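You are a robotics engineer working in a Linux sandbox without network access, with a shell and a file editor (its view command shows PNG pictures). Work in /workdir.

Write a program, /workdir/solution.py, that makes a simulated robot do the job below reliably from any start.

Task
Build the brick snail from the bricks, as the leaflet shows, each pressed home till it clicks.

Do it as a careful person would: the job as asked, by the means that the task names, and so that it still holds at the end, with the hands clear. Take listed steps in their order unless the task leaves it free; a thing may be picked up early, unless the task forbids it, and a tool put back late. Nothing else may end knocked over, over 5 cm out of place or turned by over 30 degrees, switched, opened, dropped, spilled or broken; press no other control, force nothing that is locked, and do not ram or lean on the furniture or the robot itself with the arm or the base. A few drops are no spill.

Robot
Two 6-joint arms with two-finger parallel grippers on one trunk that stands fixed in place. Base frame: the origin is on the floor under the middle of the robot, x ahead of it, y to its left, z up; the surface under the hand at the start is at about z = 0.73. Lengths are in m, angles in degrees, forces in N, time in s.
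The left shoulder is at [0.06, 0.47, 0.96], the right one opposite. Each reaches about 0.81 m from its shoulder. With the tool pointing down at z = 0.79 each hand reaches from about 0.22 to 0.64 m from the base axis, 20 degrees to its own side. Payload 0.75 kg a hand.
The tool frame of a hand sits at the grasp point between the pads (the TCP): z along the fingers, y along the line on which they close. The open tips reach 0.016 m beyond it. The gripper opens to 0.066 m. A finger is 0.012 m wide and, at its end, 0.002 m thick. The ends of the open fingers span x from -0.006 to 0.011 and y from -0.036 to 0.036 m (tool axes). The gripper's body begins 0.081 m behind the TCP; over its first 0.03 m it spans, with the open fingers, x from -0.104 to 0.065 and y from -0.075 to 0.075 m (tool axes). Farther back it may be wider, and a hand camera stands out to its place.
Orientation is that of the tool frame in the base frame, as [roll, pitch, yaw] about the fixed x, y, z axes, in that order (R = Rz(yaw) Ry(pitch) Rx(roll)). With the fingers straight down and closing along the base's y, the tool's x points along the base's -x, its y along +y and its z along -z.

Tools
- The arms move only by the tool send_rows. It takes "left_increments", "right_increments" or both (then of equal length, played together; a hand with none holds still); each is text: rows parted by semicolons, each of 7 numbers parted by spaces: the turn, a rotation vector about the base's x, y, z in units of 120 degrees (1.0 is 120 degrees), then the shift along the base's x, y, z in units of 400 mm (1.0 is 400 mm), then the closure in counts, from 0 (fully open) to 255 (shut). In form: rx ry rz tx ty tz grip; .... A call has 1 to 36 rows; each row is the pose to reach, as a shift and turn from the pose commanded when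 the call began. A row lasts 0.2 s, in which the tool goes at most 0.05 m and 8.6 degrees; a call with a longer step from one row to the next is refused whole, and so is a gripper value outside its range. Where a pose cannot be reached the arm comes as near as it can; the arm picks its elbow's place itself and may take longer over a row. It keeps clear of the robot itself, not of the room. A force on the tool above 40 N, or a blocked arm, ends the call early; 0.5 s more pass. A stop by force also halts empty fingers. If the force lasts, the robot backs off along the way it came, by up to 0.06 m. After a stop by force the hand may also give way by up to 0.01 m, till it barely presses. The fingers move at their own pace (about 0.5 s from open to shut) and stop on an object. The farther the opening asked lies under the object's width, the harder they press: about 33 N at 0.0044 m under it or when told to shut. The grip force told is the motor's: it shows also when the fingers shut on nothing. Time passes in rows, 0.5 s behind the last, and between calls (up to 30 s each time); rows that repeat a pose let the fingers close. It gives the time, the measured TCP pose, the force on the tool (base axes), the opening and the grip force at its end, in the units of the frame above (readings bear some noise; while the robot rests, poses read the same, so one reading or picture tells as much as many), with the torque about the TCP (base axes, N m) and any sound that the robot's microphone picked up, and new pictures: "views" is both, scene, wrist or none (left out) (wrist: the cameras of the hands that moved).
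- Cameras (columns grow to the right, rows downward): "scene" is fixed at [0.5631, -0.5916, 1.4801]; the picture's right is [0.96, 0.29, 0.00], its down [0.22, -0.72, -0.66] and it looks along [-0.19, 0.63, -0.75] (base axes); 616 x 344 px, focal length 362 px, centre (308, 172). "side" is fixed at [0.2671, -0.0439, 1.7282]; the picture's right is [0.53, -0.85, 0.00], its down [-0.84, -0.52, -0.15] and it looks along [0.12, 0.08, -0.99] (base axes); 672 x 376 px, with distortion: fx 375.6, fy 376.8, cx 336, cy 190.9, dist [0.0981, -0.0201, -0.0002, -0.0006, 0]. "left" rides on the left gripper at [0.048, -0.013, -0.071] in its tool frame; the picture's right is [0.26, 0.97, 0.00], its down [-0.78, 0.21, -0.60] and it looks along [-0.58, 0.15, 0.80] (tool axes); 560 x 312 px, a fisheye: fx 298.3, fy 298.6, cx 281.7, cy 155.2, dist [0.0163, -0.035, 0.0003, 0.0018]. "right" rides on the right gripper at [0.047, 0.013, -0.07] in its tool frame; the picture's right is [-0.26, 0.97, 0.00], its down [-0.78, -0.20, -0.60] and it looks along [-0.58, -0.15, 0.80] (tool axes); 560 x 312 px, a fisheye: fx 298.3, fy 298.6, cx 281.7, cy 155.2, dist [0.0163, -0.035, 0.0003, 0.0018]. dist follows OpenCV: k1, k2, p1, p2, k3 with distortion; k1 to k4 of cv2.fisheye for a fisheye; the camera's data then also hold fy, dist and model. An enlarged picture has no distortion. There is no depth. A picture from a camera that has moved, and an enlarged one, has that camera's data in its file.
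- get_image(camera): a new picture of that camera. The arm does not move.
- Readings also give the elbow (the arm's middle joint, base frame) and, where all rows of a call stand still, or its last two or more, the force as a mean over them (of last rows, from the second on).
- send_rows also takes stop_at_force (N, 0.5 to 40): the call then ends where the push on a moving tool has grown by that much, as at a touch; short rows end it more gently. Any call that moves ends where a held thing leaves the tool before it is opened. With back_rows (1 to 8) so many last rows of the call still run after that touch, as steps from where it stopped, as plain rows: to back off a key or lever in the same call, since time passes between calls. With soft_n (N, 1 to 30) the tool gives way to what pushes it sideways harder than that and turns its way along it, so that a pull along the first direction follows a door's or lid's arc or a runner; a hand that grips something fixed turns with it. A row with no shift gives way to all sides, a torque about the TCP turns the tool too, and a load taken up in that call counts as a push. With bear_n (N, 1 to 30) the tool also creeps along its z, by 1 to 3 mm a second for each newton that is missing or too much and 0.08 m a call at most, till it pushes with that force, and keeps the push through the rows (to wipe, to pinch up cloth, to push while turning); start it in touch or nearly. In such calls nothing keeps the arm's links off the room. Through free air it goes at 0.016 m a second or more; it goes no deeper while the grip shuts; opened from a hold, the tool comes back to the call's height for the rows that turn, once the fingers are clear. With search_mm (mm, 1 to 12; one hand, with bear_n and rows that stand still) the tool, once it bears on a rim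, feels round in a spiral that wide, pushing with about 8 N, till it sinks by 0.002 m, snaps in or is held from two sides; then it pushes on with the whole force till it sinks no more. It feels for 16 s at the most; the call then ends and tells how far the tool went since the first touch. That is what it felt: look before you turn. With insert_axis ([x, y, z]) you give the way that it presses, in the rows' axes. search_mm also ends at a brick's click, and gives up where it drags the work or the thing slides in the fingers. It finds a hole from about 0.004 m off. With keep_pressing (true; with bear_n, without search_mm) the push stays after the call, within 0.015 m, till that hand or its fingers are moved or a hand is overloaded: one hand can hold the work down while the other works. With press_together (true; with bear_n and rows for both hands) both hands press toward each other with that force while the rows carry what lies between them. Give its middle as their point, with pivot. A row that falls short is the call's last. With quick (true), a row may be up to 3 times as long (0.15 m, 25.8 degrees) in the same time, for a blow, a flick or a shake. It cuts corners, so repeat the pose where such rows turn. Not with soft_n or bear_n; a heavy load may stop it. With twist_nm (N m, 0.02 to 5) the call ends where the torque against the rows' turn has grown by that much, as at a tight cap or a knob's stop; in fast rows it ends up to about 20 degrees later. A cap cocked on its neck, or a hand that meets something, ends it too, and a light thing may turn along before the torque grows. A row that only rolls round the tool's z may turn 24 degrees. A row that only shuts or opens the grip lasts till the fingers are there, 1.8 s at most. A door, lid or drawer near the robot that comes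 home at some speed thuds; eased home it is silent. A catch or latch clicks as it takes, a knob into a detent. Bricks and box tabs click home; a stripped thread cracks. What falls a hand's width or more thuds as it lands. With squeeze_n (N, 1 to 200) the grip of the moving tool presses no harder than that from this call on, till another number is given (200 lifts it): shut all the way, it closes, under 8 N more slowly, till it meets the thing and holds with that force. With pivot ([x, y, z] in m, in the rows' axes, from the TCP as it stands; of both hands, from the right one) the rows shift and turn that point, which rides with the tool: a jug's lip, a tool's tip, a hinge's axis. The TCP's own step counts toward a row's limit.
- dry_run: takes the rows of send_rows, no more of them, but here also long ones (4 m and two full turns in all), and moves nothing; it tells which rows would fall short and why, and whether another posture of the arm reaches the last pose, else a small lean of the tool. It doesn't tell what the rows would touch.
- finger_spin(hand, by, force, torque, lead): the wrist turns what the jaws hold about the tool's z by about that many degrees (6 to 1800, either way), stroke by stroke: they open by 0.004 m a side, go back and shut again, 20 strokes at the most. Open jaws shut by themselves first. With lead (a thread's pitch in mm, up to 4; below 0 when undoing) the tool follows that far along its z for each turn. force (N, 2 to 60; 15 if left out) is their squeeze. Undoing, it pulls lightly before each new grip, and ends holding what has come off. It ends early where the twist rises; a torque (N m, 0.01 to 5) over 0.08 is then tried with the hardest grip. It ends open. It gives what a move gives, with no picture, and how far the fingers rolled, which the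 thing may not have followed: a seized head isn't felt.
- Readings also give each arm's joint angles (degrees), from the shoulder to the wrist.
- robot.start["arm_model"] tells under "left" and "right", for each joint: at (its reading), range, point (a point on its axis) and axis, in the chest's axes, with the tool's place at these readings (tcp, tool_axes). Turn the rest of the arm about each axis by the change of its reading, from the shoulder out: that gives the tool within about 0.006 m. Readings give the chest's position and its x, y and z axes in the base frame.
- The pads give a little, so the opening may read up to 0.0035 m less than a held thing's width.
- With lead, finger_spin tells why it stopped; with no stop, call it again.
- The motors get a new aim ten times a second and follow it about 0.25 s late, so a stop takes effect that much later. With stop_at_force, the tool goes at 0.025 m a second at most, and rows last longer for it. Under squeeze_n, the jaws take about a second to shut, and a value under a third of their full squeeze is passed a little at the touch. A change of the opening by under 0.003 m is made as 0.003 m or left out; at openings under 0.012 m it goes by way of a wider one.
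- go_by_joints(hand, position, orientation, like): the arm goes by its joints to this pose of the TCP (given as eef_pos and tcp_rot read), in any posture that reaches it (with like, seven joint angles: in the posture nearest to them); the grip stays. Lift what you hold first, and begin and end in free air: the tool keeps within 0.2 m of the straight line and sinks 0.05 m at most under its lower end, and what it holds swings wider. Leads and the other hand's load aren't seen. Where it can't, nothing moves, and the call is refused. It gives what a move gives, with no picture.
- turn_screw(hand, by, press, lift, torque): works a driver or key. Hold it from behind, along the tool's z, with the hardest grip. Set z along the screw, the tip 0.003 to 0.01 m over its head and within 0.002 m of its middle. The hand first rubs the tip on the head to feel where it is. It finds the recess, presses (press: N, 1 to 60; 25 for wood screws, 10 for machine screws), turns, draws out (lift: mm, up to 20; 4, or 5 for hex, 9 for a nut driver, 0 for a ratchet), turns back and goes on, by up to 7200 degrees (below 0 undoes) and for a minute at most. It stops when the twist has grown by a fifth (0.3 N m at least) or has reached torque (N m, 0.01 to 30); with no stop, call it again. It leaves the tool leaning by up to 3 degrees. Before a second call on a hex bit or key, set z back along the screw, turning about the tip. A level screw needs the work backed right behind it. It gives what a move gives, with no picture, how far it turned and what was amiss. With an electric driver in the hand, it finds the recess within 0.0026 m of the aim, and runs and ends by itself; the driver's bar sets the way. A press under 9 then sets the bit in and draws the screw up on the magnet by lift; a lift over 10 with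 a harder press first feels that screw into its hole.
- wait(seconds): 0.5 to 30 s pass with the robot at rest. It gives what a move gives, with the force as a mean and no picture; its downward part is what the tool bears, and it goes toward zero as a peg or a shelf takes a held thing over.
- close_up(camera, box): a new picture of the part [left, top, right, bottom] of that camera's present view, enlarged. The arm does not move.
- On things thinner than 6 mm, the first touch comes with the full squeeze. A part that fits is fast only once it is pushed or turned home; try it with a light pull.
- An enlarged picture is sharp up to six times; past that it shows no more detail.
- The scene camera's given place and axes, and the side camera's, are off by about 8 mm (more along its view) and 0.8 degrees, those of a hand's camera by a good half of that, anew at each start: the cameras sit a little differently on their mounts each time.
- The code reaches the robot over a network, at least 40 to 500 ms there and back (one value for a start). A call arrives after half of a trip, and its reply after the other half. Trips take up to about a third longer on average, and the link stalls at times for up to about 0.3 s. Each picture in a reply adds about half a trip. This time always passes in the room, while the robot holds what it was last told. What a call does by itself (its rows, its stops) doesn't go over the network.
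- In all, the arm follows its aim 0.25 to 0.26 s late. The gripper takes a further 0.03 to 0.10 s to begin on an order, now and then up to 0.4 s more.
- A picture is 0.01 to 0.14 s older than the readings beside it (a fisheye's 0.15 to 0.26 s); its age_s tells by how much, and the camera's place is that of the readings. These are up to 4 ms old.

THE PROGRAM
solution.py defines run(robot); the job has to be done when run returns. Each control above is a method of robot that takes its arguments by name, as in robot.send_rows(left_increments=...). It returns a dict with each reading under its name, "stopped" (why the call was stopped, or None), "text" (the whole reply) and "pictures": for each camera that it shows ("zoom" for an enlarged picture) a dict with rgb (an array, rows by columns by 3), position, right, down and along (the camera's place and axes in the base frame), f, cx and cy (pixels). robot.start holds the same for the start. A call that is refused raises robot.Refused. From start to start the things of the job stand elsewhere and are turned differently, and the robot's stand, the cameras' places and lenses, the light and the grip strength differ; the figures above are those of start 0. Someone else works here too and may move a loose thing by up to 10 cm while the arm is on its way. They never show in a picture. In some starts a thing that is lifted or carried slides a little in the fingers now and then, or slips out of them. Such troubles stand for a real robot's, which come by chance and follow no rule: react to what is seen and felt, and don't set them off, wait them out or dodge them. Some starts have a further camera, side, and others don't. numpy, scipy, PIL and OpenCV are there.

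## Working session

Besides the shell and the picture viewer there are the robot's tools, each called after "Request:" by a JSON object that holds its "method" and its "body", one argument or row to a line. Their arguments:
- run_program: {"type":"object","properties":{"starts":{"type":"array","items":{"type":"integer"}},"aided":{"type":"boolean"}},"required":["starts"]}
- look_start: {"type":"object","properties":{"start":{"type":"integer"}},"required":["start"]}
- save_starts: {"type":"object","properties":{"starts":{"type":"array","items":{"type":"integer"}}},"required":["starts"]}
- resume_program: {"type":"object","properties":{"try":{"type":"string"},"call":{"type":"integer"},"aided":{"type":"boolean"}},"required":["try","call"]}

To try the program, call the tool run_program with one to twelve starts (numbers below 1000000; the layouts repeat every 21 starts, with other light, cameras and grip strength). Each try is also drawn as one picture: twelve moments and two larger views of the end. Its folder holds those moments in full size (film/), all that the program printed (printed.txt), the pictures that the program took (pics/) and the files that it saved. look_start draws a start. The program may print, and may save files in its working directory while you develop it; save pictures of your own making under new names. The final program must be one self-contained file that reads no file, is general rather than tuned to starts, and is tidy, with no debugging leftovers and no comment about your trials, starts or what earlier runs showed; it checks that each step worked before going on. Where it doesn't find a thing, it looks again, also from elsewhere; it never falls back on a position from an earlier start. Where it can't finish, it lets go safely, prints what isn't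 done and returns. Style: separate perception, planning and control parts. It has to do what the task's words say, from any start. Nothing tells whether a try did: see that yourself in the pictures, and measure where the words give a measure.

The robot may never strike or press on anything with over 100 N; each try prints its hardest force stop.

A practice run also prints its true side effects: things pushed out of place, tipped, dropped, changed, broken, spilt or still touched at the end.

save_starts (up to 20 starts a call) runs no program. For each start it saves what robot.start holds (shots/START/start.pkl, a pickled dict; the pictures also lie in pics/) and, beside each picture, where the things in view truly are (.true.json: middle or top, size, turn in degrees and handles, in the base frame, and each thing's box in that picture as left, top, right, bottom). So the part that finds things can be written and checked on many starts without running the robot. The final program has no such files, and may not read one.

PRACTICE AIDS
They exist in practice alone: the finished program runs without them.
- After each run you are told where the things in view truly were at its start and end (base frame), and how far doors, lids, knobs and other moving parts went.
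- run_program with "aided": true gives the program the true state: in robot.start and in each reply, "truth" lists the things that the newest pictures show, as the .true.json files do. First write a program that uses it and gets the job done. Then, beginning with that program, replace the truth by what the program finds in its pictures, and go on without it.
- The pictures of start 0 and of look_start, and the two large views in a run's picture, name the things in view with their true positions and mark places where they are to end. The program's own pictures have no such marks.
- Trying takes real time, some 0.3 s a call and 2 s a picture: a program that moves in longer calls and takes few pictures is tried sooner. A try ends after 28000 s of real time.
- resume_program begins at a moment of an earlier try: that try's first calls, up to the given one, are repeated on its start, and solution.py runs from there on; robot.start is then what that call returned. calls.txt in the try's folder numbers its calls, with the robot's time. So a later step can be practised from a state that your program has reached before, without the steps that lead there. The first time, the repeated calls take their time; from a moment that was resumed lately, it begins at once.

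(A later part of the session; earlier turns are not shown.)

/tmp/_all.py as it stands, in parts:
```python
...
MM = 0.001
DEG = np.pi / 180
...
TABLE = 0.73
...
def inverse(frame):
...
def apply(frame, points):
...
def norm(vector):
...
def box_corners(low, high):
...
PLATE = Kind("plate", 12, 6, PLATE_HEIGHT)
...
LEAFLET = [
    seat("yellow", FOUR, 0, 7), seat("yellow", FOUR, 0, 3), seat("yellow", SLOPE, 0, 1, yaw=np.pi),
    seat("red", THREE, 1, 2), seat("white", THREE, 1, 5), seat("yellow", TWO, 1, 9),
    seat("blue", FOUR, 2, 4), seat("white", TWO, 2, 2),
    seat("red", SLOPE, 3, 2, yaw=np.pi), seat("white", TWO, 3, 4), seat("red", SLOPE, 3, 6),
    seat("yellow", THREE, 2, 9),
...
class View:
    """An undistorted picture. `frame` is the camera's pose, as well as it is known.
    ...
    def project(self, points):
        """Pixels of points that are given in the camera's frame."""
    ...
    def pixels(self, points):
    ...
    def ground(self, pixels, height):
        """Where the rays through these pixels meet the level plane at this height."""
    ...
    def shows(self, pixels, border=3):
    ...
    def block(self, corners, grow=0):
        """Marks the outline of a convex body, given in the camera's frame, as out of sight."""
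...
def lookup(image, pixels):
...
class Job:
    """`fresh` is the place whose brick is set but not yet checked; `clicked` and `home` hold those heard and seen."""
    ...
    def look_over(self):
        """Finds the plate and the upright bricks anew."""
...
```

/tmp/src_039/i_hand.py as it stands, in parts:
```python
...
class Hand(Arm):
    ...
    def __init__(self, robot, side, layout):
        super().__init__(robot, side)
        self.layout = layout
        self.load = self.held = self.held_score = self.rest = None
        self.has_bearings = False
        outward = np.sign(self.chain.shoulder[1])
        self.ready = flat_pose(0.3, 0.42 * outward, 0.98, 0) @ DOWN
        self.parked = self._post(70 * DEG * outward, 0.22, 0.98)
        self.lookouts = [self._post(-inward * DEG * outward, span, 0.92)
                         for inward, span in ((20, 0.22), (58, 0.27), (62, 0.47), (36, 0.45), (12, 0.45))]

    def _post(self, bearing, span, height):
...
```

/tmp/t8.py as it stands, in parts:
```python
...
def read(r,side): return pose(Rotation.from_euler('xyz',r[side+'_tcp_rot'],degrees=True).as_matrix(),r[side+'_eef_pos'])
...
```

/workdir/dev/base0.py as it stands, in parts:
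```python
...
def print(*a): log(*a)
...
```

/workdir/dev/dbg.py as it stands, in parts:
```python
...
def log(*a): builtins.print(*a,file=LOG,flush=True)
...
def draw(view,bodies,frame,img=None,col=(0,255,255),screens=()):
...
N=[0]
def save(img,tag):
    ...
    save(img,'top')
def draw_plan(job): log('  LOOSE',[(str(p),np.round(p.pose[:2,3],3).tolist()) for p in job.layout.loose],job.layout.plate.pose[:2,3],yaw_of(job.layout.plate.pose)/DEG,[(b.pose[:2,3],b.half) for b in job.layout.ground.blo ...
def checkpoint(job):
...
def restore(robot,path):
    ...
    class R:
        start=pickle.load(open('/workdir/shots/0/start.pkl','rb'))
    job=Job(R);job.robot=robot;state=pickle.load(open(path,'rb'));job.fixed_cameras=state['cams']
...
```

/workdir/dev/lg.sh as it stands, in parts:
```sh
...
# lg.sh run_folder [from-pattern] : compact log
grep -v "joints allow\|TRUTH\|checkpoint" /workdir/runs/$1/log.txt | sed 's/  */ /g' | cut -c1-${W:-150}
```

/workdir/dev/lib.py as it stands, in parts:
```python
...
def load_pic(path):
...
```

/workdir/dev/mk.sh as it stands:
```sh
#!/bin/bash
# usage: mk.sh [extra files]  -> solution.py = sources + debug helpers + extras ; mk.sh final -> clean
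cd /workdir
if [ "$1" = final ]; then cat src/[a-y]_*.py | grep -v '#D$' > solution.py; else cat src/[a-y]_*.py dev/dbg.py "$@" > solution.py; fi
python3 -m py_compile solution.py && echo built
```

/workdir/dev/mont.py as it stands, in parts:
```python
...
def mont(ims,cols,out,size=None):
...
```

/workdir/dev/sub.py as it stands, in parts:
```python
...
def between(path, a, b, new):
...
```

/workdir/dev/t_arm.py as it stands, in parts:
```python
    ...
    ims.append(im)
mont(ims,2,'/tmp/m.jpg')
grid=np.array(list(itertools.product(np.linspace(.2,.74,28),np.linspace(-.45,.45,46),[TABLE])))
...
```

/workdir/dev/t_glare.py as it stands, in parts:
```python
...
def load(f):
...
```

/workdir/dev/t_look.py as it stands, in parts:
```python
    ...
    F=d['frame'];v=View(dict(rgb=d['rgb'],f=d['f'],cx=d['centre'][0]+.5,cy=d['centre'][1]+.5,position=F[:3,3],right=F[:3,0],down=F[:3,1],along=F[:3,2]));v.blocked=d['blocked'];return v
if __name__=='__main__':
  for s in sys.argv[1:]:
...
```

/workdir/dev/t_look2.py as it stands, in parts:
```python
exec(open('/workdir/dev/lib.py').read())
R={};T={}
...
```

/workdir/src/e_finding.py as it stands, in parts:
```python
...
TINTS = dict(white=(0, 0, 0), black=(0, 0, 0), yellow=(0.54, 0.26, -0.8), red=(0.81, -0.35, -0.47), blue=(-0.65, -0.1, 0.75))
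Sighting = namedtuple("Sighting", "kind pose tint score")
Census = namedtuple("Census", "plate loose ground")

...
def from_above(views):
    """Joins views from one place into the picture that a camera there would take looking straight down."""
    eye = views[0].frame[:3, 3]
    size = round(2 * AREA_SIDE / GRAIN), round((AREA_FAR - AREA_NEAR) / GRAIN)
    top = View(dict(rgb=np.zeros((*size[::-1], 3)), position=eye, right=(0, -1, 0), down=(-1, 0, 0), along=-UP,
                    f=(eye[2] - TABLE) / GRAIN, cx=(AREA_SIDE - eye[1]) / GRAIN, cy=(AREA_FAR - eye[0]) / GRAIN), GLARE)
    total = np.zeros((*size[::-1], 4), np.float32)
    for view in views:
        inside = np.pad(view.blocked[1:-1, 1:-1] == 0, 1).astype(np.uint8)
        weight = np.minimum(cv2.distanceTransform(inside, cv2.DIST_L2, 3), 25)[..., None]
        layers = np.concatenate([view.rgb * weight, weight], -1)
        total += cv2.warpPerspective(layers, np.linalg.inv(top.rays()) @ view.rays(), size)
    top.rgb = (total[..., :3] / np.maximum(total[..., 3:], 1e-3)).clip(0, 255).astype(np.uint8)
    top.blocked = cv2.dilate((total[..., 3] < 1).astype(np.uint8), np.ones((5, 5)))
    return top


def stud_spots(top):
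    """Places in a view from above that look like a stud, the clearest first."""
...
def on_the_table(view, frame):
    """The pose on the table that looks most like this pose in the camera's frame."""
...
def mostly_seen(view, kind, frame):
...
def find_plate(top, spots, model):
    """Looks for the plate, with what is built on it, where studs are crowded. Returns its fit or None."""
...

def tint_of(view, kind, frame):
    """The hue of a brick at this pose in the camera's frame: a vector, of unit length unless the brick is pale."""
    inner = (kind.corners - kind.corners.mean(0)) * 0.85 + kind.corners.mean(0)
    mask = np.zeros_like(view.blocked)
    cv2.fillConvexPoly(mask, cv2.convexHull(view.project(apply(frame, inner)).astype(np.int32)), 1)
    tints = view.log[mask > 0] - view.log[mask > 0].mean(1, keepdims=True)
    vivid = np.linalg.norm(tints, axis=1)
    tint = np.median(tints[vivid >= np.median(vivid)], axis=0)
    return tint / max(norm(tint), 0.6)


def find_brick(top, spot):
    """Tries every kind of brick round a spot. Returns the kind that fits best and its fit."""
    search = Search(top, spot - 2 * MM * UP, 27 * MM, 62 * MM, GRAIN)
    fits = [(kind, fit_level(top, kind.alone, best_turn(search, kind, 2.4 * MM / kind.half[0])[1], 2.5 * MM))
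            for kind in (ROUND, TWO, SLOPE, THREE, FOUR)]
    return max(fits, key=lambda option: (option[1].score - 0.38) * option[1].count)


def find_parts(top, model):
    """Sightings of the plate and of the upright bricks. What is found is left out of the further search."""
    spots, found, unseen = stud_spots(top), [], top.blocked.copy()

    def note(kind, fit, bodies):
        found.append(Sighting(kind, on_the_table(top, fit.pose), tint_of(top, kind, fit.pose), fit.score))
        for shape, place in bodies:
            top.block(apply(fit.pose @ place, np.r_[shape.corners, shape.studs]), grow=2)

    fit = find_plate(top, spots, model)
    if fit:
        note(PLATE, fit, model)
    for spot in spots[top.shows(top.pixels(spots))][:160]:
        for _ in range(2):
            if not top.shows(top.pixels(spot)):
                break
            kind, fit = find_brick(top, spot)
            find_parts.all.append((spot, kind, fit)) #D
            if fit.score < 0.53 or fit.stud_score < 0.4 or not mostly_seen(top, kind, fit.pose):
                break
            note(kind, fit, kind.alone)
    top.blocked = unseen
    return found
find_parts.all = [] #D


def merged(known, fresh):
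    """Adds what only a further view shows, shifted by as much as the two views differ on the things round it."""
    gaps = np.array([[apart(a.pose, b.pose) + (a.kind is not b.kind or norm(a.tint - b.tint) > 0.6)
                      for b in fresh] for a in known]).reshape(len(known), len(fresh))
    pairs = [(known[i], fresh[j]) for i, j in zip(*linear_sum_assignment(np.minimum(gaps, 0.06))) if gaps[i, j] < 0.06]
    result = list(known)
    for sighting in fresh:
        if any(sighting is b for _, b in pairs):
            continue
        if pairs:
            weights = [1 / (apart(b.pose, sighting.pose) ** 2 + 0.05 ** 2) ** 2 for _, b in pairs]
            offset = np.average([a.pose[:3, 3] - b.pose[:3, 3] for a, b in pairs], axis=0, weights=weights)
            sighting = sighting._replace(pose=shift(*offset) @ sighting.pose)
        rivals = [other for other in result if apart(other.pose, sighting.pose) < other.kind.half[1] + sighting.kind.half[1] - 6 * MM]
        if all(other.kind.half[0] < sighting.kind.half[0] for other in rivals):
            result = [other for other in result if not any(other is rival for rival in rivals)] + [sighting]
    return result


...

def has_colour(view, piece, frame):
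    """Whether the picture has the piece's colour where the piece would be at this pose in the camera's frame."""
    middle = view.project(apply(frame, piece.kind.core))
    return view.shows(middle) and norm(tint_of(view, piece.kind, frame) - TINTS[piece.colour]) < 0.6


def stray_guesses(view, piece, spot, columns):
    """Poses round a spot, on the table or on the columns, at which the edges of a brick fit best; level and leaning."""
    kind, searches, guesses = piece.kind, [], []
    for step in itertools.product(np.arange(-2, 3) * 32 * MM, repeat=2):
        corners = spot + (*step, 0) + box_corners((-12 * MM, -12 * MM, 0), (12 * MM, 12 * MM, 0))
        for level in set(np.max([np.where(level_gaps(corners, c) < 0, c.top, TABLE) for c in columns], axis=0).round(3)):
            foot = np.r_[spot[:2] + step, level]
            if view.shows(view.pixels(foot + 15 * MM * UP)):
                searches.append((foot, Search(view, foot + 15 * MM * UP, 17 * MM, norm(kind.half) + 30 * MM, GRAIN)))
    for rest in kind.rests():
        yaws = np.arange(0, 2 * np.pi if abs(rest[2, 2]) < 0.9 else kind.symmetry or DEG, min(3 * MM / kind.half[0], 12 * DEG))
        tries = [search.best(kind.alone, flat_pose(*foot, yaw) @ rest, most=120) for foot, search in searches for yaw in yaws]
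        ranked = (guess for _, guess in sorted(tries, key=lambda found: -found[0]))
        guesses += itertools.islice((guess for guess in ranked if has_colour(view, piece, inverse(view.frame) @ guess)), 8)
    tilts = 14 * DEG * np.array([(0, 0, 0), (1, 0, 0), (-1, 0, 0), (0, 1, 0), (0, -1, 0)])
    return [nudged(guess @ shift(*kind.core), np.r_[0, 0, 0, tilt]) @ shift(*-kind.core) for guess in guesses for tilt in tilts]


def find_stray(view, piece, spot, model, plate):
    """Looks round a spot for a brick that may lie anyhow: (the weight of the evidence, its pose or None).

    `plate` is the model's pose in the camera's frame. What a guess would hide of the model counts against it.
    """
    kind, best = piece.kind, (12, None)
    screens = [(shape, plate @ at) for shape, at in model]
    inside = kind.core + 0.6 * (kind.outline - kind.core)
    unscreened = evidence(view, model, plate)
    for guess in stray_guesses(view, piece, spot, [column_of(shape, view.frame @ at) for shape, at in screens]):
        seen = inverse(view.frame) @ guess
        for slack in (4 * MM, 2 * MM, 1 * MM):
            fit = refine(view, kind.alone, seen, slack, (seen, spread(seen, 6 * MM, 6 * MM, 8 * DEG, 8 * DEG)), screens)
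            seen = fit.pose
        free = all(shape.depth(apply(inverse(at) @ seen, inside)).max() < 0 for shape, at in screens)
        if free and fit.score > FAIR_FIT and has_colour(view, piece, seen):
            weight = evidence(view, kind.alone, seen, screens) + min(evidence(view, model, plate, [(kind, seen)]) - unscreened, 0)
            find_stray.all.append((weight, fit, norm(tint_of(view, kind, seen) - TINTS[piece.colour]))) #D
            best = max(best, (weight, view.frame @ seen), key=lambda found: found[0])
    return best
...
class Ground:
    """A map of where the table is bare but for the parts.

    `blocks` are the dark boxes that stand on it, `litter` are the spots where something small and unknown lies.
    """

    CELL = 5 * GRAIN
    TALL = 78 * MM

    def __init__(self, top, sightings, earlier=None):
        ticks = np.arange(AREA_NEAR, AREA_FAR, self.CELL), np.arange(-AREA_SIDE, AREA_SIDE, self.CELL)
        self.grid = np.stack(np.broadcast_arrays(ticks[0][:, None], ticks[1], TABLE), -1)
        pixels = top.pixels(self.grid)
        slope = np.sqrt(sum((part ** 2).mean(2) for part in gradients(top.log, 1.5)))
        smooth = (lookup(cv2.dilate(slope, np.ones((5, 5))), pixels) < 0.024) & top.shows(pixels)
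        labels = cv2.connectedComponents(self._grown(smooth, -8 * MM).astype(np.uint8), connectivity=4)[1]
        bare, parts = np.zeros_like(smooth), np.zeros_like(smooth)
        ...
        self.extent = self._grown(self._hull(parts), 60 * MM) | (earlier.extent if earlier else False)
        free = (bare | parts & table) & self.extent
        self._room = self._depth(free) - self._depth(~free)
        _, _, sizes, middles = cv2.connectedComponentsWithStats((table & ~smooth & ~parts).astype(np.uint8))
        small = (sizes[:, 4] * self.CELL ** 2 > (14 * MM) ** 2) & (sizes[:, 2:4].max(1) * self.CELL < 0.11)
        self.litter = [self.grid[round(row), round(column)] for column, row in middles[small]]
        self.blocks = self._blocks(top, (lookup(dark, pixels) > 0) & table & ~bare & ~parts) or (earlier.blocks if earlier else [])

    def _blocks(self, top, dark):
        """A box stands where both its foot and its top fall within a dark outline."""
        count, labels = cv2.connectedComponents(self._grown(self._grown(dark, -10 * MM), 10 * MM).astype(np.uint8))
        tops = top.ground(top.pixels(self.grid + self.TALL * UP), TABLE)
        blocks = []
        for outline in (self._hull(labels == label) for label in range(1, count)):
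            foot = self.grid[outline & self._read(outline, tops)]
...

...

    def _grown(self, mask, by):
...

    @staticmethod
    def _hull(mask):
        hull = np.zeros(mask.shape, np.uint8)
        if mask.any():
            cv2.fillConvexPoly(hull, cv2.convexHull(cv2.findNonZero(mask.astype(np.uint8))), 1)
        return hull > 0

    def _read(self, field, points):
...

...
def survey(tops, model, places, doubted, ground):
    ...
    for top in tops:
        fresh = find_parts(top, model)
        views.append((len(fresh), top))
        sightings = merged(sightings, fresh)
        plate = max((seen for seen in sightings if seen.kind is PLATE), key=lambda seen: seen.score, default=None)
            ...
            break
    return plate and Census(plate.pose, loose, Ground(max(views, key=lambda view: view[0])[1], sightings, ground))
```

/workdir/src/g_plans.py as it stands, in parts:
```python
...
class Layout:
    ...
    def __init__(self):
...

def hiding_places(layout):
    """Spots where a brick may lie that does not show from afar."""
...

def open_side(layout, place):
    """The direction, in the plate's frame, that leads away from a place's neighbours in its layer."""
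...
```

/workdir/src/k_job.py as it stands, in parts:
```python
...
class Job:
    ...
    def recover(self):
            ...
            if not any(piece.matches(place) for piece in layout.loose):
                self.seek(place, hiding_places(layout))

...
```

```bash
cd /workdir && grep -c SETBACK runs/040_*/log.txt; cat > /tmp/ed.py <<'EOF'
import sys;sys.path.insert(0,'/workdir')
from dev.sub import *
sub('src/i_hand.py','''        self.lookouts = [self._post(-inward * DEG * outward, span, 0.92)
                         for inward, span in ((20, 0.22), (58, 0.27), (62, 0.47), (36, 0.45), (12, 0.45))]
''','''        bearings = np.array([10, -15, -40, -62]) * DEG * outward
        self.lookouts = [self._post(bearing, span, 1.0)
                         for span, fan in ((0.25, bearings), (0.52, bearings[::-1])) for bearing in fan]
''')
between('src/e_finding.py','def tint_of(view','def find_brick','''def colours_of(view, kind, frame):
    """The logarithmic colours of the pixels that a brick covers at this pose in the camera's frame."""
    inner = (kind.corners - kind.corners.mean(0)) * 0.85 + kind.corners.mean(0)
    mask = np.zeros_like(view.blocked)
    cv2.fillConvexPoly(mask, cv2.convexHull(view.project(apply(frame, inner)).astype(np.int32)), 1)
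    return view.log[mask > 0]


def hues(colours):
    return colours - colours.mean(-1, keepdims=True)


def tint_of(colours):
    """The hue of the more vivid of these colours: a vector, of unit length unless they are pale."""
    vividness = np.linalg.norm(hues(colours), axis=1)
    tint = np.median(hues(colours)[vividness >= np.median(vividness)], axis=0)
    return tint / max(norm(tint), 0.6)


''')
between('src/e_finding.py','def find_parts(top','def merged','''def find_parts(top, model):
    """Sightings of the plate and of the upright bricks, and the view with all these blocked out."""
    spots, found = stud_spots(top), []
    top = copy.copy(top)
    top.blocked = top.blocked.copy()

    def note(kind, fit, bodies):
        found.append(Sighting(kind, on_the_table(top, fit.pose), tint_of(colours_of(top, kind, fit.pose)), fit.score))
        for shape, place in bodies:
            top.block(apply(fit.pose @ place, np.r_[shape.corners, shape.studs]), grow=2)

    fit = find_plate(top, spots, model)
    if fit:
        note(PLATE, fit, model)
    for spot in spots[top.shows(top.pixels(spots))][:160]:
        for _ in range(2):
            if not top.shows(top.pixels(spot)):
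                break
            kind, fit = find_brick(top, spot)
            if fit.score < 0.53 or fit.stud_score < 0.4 or not mostly_seen(top, kind, fit.pose):
                break
            note(kind, fit, kind.alone)
    return found, top


''')
between('src/e_finding.py','def has_colour','def stray_guesses','''def has_colour(view, piece, frame):
    """Whether most of what a piece would cover, at this pose in the camera's frame, has its colour."""
    if not view.shows(view.project(apply(frame, piece.kind.core))):
        return False
    colours = colours_of(view, piece.kind, frame)
    tints = hues(colours) / np.maximum(np.linalg.norm(hues(colours), axis=1, keepdims=True), 1.1)
    alike = np.linalg.norm(tints - TINTS[piece.colour], axis=1) < 0.45
    dark = colours.mean(1) < np.percentile(view.log[::8, ::8].mean(2), 75) - 0.9
    return (alike & {"black": dark, "white": ~dark}.get(piece.colour, True)).mean() > 0.5


''')
sub('src/e_finding.py',"norm(tint_of(view, kind, seen) - TINTS[piece.colour]))) #D","norm(tint_of(colours_of(view, kind, seen)) - TINTS[piece.colour]))) #D")
sub('src/e_finding.py','''        small = (sizes[:, 4] * self.CELL ** 2 > (14 * MM) ** 2) & (sizes[:, 2:4].max(1) * self.CELL < 0.11)
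        self.litter = [self.grid[round(row), round(column)] for column, row in middles[small]]
''','''        self.litter = self._litter(rest, pixels, bare, table & self.extent)
''')
sub('src/e_finding.py','''        _, _, sizes, middles = cv2.connectedComponentsWithStats((table & ~smooth & ~parts).astype(np.uint8))
''','')
sub('src/e_finding.py','''    def _blocks(self, top, dark):''','''    def _litter(self, rest, pixels, bare, table):
        """Small patches on the table whose colour is neither its own nor that of a shadow on it."""
        colours = lookup(cv2.GaussianBlur(rest.log, (0, 0), 1.5), pixels)
        off = colours - np.median(colours[bare], axis=0)
        unlike = (np.linalg.norm(hues(off), axis=2) > 0.09) | (off.mean(2) < -0.7)
        count, labels = cv2.connectedComponents(self._grown(unlike & table & rest.shows(pixels), -1.2 * self.CELL).astype(np.uint8))
        patches = (labels == label for label in range(1, count))
        return [Litter(self.grid[patch].mean(0), tint_of(colours[patch]))
                for patch in patches if 3 <= patch.sum() < (70 * MM / self.CELL) ** 2]

    def _blocks(self, top, dark):''')
sub('src/e_finding.py','def __init__(self, top, sightings, earlier=None):','def __init__(self, top, rest, sightings, earlier=None):')
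sub('src/e_finding.py','''    `blocks` are the dark boxes that stand on it, `litter` are the spots where something small and unknown lies.
''','''    It is made from a view `top`, and from `rest`, the same with the parts blocked out.
    `blocks` are the dark boxes that stand on the table, `litter` is what is small and unknown there.
''')
sub('src/e_finding.py','''Census = namedtuple''','''Litter = namedtuple("Litter", "spot tint")
Census = namedtuple''')
sub('src/e_finding.py','''        fresh = find_parts(top, model)
        views.append((len(fresh), top))
''','''        fresh, rest = find_parts(top, model)
        views.append((len(fresh), top, rest))
''')
sub('src/e_finding.py','''    return plate and Census(plate.pose, loose, Ground(max(views, key=lambda view: view[0])[1], sightings, ground))''','''    _, top, rest = max(views, key=lambda view: view[0])
    return plate and Census(plate.pose, loose, Ground(top, rest, sightings, ground))''')
between('src/g_plans.py','def hiding_places','def open_side','''def hiding_places(layout, piece):
    """Spots where a brick like this may lie that was not made out from afar, the likeliest first."""
    litter = [item.spot for item in layout.ground.litter if norm(item.tint - TINTS[piece.colour]) < 0.7]
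    on_the_plate = apply(layout.plate.pose, [(x, 0, 0) for x in (-55 * MM, 55 * MM)])
    return litter[:6] + list(on_the_plate) + [frame[:3, 3] for frame in layout.doubted[-1:]]


''')
sub('src/k_job.py','hiding_places(layout))','hiding_places(layout, place))')
sub('dev/dbg.py',"[p[:2] for p in job.layout.ground.litter]","[(p.spot[:2],p.tint) for p in job.layout.ground.litter]")
EOF
python3 /tmp/ed.py; cat > dev/t_litter.py <<'EOF'
exec(open('/workdir/dev/lib.py').read())
def groups(run):
    out=[];last=None
    for p in sorted(glob.glob(run+'/pics/*_zoom.png'),key=lambda p:int(os.path.basename(p).split('_')[0])):
        j=json.load(open(p[:-4]+'.json'))
        if j['position'][2]<1.25: last=None;continue
        if last!=j['position']: out.append([])
        out[-1].append(p);last=j['position']
    return out
def model_at(run,k):
    n=0;c=0
    for l in open(run+'/log.txt'):
        if 'SURVEY' in l and ' of ' in l:
            pass
    return None
def one(a):
    run,g,n=a
    top=from_above([View(load_pic(p)) for p in g]);model=PLATE.alone+[(b.kind,b.pose) for b in LEAFLET[:n]]
    f,rest=find_parts(top,model)
    G=Ground(top,rest,f);im=np.ascontiguousarray(top.rgb[...,::-1]).copy();im[rest.blocked>0]//=2
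    for l in G.litter:
        p=tuple(top.pixels(l.spot).astype(int));cv2.circle(im,p,30,(255,0,255),3);cv2.putText(im,','.join(c[0:3] for c in TINTS if norm(l.tint-TINTS[c])<.7),p,0,1,(0,0,255),2)
    for b in G.blocks: cv2.polylines(im,[cv2.convexHull(top.pixels(apply(b.pose,box_corners((*-b.half,TABLE),(*b.half,TABLE)))).astype(np.int32))],True,(0,255,0),3)
    return im
if __name__=='__main__':
    A=[]
    for a in sys.argv[1:]:
        run,k,n=a.split(':');G=groups('runs/'+run);print(run,len(G),[len(g) for g in G]);A.append(('runs/'+run,G[int(k)],int(n)))
    from multiprocessing import Pool
    with Pool(2) as pool: mont(pool.map(one,A),2,'/tmp/m.jpg',900)
EOF
for r in 037_start8 037_start12 037_start13; do echo $r; W=100 dev/lg.sh $r | grep "SURVEY\|DROPPED\|=====" | cut -c1-60 | awk '/SURVEY/{if(p!="S")print; p="S"; next}{p="";print}' | tr '\n' ';' ; echo; done
```

```text
runs/040_start1/log.txt:0
runs/040_start19/log.txt:0
runs/040_start20/log.txt:0
runs/040_start7/log.txt:0
037_start8
 SURVEY 15 15 14 of 14 True ['0.79', '0.78', '0.80', '0.76',;===== yellow 2x4 brick;===== yellow 2x4 brick;DROPPED yellow 2x4 brick f 1.00 [ 0.426 -0.124 0.776];===== yellow 2x4 brick;===== yellow 2x2 slope;DROPPED yellow 2x2 slope f 0.02 [ 0.267 -0.385 0.775];===== yellow 2x2 slope;===== red 2x3 brick;DROPPED red 2x3 brick f 0.84 [0.346 0.025 0.766];===== red 2x3 brick;===== white 2x3 brick;DROPPED white 2x3 brick f 1.00 [ 0.421 -0.167 0.796];===== white 2x3 brick; SURVEY 10 10 9 of 10 True ['0.74', '0.76', '0.73', '0.75', ;===== white 2x3 brick;===== yellow 2x2 brick;DROPPED yellow 2x2 brick f 0.54 [ 0.539 -0.186 0.767];===== yellow 2x2 brick;===== blue 2x4 brick;DROPPED blue 2x4 brick f 0.83 [ 0.399 -0.173 0.806];===== blue 2x4 brick; SURVEY 8 8 7 of 7 True ['0.73', '0.76',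 '0.73', '0.73', '0.;===== blue 2x4 brick;===== white 2x2 brick;===== red 2x2 slope;===== white 2x2 brick;DROPPED white 2x2 brick f 1.00 [ 0.333 -0.015 0.774];===== white 2x2 brick;===== red 2x2 slope;DROPPED red 2x2 slope f 1.00 [ 0.282 -0.131 0.769];===== red 2x2 slope;===== yellow 2x3 brick;DROPPED yellow 2x3 brick f 0.91 [ 0.354 -0.008 0.778];===== yellow 2x3 brick;===== black round;===== black round;DROPPED black round f 0.96 [ 0.356 -0.031 0.769];===== black round; SURVEY 1 1 0 of 0 True ['0.73'];===== black round; SURVEY 1 1 0 of 0 True ['0.73'];===== black round; SURVEY 1 1 0 of 0 True ['0.73'];===== black round; SURVEY 1 1 0 of 0 True ['0.73'];===== black round; SURVEY 1 1 0 of 0 True ['0.73'];===== black round; SURVEY 1 1 0 of 0 True ['0.73'];===== black round;
037_start12
 SURVEY 15 15 14 of 14 True ['0.78', '0.75', '0.76', '0.75',;===== yellow 2x4 brick;===== yellow 2x4 brick;DROPPED yellow 2x4 brick f 0.53 [ 0.302 -0.094 0.768];===== yellow 2x4 brick;===== yellow 2x2 slope;DROPPED yellow 2x2 slope f 0.21 [0.328 0.003 0.774];===== yellow 2x2 slope;===== yellow 2x2 slope; SURVEY 12 12 11 of 12 True ['0.67', '0.72', '0.75', '0.71',;===== yellow 2x2 slope;===== red 2x3 brick;DROPPED red 2x3 brick f 0.00 [0.263 0.287 0.774];===== red 2x3 brick;===== white 2x3 brick;===== yellow 2x2 brick;===== blue 2x4 brick;===== white 2x2 brick;DROPPED white 2x2 brick f 0.58 [ 0.27 -0.119 0.766];===== white 2x2 brick;===== red 2x2 slope;===== white 2x2 brick; SURVEY 6 6 5 of 5 True ['0.71', '0.76', '0.73', '0.71', '0.;===== white 2x2 brick;DROPPED white 2x2 brick f 1.00 [0.41 0.06 0.765];===== white 2x2 brick;===== red 2x2 slope;DROPPED red 2x2 slope f 0.50 [ 0.424 -0.117 0.769];===== red 2x2 slope;===== yellow 2x3 brick;===== black round;DROPPED black round f 0.65 [0.47 0.195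 0.832];===== black round; SURVEY 2 2 1 of 2 True ['0.72', '0.75'];===== black round; SURVEY 2 2 1 of 2 True ['0.68', '0.74'];===== black round;===== black round; SURVEY 1 1 0 of 1 True ['0.72'];===== black round;DROPPED black round f 0.87 [0.318 0.162 0.837]; SURVEY 2 2 1 of 1 True ['0.72', '0.76'];===== black round;
037_start13
 SURVEY 15 15 14 of 14 True ['0.81', '0.78', '0.81', '0.79',;===== yellow 2x4 brick;DROPPED yellow 2x4 brick f 0.49 [ 0.333 -0.132 0.769];===== yellow 2x4 brick;===== yellow 2x4 brick;===== yellow 2x4 brick;===== yellow 2x4 brick;===== yellow 2x4 brick;===== yellow 2x4 brick;===== yellow 2x4 brick;DROPPED yellow 2x4 brick f 1.00 [ 0.382 -0.123 0.779];===== yellow 2x4 brick;===== yellow 2x2 slope;===== red 2x3 brick;===== white 2x3 brick;DROPPED white 2x3 brick f 1.00 [ 0.373 -0.157 0.796];===== white 2x3 brick;===== yellow 2x2 brick;===== blue 2x4 brick;DROPPED blue 2x4 brick f 1.00 [ 0.383 -0.15 0.816];===== blue 2x4 brick;===== white 2x2 brick;===== red 2x2 slope;===== white 2x2 brick;===== red 2x2 slope;===== yellow 2x3 brick;DROPPED yellow 2x3 brick f 0.81 [ 0.323 -0.002 0.767];===== yellow 2x3 brick;===== black round;DROPPED black round f 0.64 [ 0.335 -0.154 0.833]; SURVEY 2 2 1 of 2 True ['0.75', '0.77'];===== black round;===== black round; SURVEY 1 1 0 of 1 True ['0.75'];===== black round; SURVEY 1 1 0 of 0 True ['0.75'];===== black round;DROPPED black round f 0.90 [ 0.381 -0.244 0.832];===== black round; SURVEY 1 1 0 of 0 True ['0.75'];===== black round;===== black round; SURVEY 1 1 0 of 0 True ['0.75'];===== black round; SURVEY 1 1 0 of 0 True ['0.75'];===== black round;
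```

```bash
cd /workdir && python3 dev/t_litter.py 039_start217:1:2 037_start8:1:4 037_start8:4:13 037_start12:1:2 037_start12:2:2 037_start13:1:12 039_start223:3:12 039_start222:1:12
```

```text
039_start217 3 [9, 9, 45]
037_start8 5 [9, 9, 6, 9, 54]
037_start8 5 [9, 9, 6, 9, 54]
037_start12 11 [11, 11, 7, 11, 11, 7, 11, 7, 11, 7, 11]
037_start12 11 [11, 11, 7, 11, 11, 7, 11, 7, 11, 7, 11]
037_start13 8 [10, 10, 10, 10, 10, 10, 10, 20]
039_start223 4 [8, 8, 8, 8]
039_start222 2 [10, 10]
```

View /tmp/m.jpg

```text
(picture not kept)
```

```bash
cd /workdir && cat > /tmp/ed.py <<'EOF'
import sys;sys.path.insert(0,'/workdir')
from dev.sub import *
sub('src/e_finding.py','''        free = (bare | parts & table) & self.extent
''','''        self.ever_clear = self._grown(bare | parts & table, -8 * MM) | (earlier.ever_clear if earlier else False)
        free = (bare | parts & table) & self.extent
''')
sub('src/e_finding.py','self._litter(rest, pixels, bare, table & self.extent)','self._litter(rest, pixels, bare)')
sub('src/e_finding.py','def _litter(self, rest, pixels, bare, table):','def _litter(self, rest, pixels, bare):')
sub('src/e_finding.py','''        unlike = (np.linalg.norm(hues(off), axis=2) > 0.09) | (off.mean(2) < -0.7)
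        count, labels = cv2.connectedComponents(self._grown(unlike & table & rest.shows(pixels), -1.2 * self.CELL).astype(np.uint8))
        patches = (labels == label for label in range(1, count))
        return [Litter(self.grid[patch].mean(0), tint_of(colours[patch]))
                for patch in patches if 3 <= patch.sum() < (70 * MM / self.CELL) ** 2]
''','''        unlike = (np.linalg.norm(hues(off), axis=2) > 0.09) | (off.mean(2) < -0.7)
        patches = self._patches(self._grown(unlike & rest.shows(pixels), -1.2 * self.CELL))
        return [Litter(self.grid[patch].mean(0), tint_of(colours[patch])) for patch in patches
                if 3 <= patch.sum() < (70 * MM / self.CELL) ** 2 and self.ever_clear[patch].mean() > 0.5]
''')
sub('src/e_finding.py','''        count, labels = cv2.connectedComponents(self._grown(self._grown(dark, -10 * MM), 10 * MM).astype(np.uint8))
''','')
sub('src/e_finding.py','''(self._hull(labels == label) for label in range(1, count)):''','''map(self._hull, self._patches(self._grown(self._grown(dark, -10 * MM), 10 * MM))):''')
sub('src/e_finding.py','''    @staticmethod
    def _hull(mask):''','''    @staticmethod
    def _patches(mask):
        count, labels = cv2.connectedComponents(mask.astype(np.uint8))
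        return (labels == label for label in range(1, count))

    @staticmethod
    def _hull(mask):''')
EOF
python3 /tmp/ed.py; cat > dev/e_survey.py <<'EOF'

def draw_top(top,F):
    img=np.ascontiguousarray(top.rgb[...,::-1]).copy()
    for f in F: draw(top,f.kind.alone,inverse(top.frame)@f.pose,img)
    save(img,'top')
    pickle.dump(dict(rgb=top.rgb,f=top.focal,centre=top.centre,frame=top.frame,blocked=top.blocked),open('top_%03d.pkl'%N[0],'wb'))
def run(robot):
    robot.start["pictures"].pop("side",None)
    job=Job(robot);job.look_over()
    print(len(job.layout.loose),'loose')
EOF
dev/mk.sh dev/e_survey.py
```

```text
built
```

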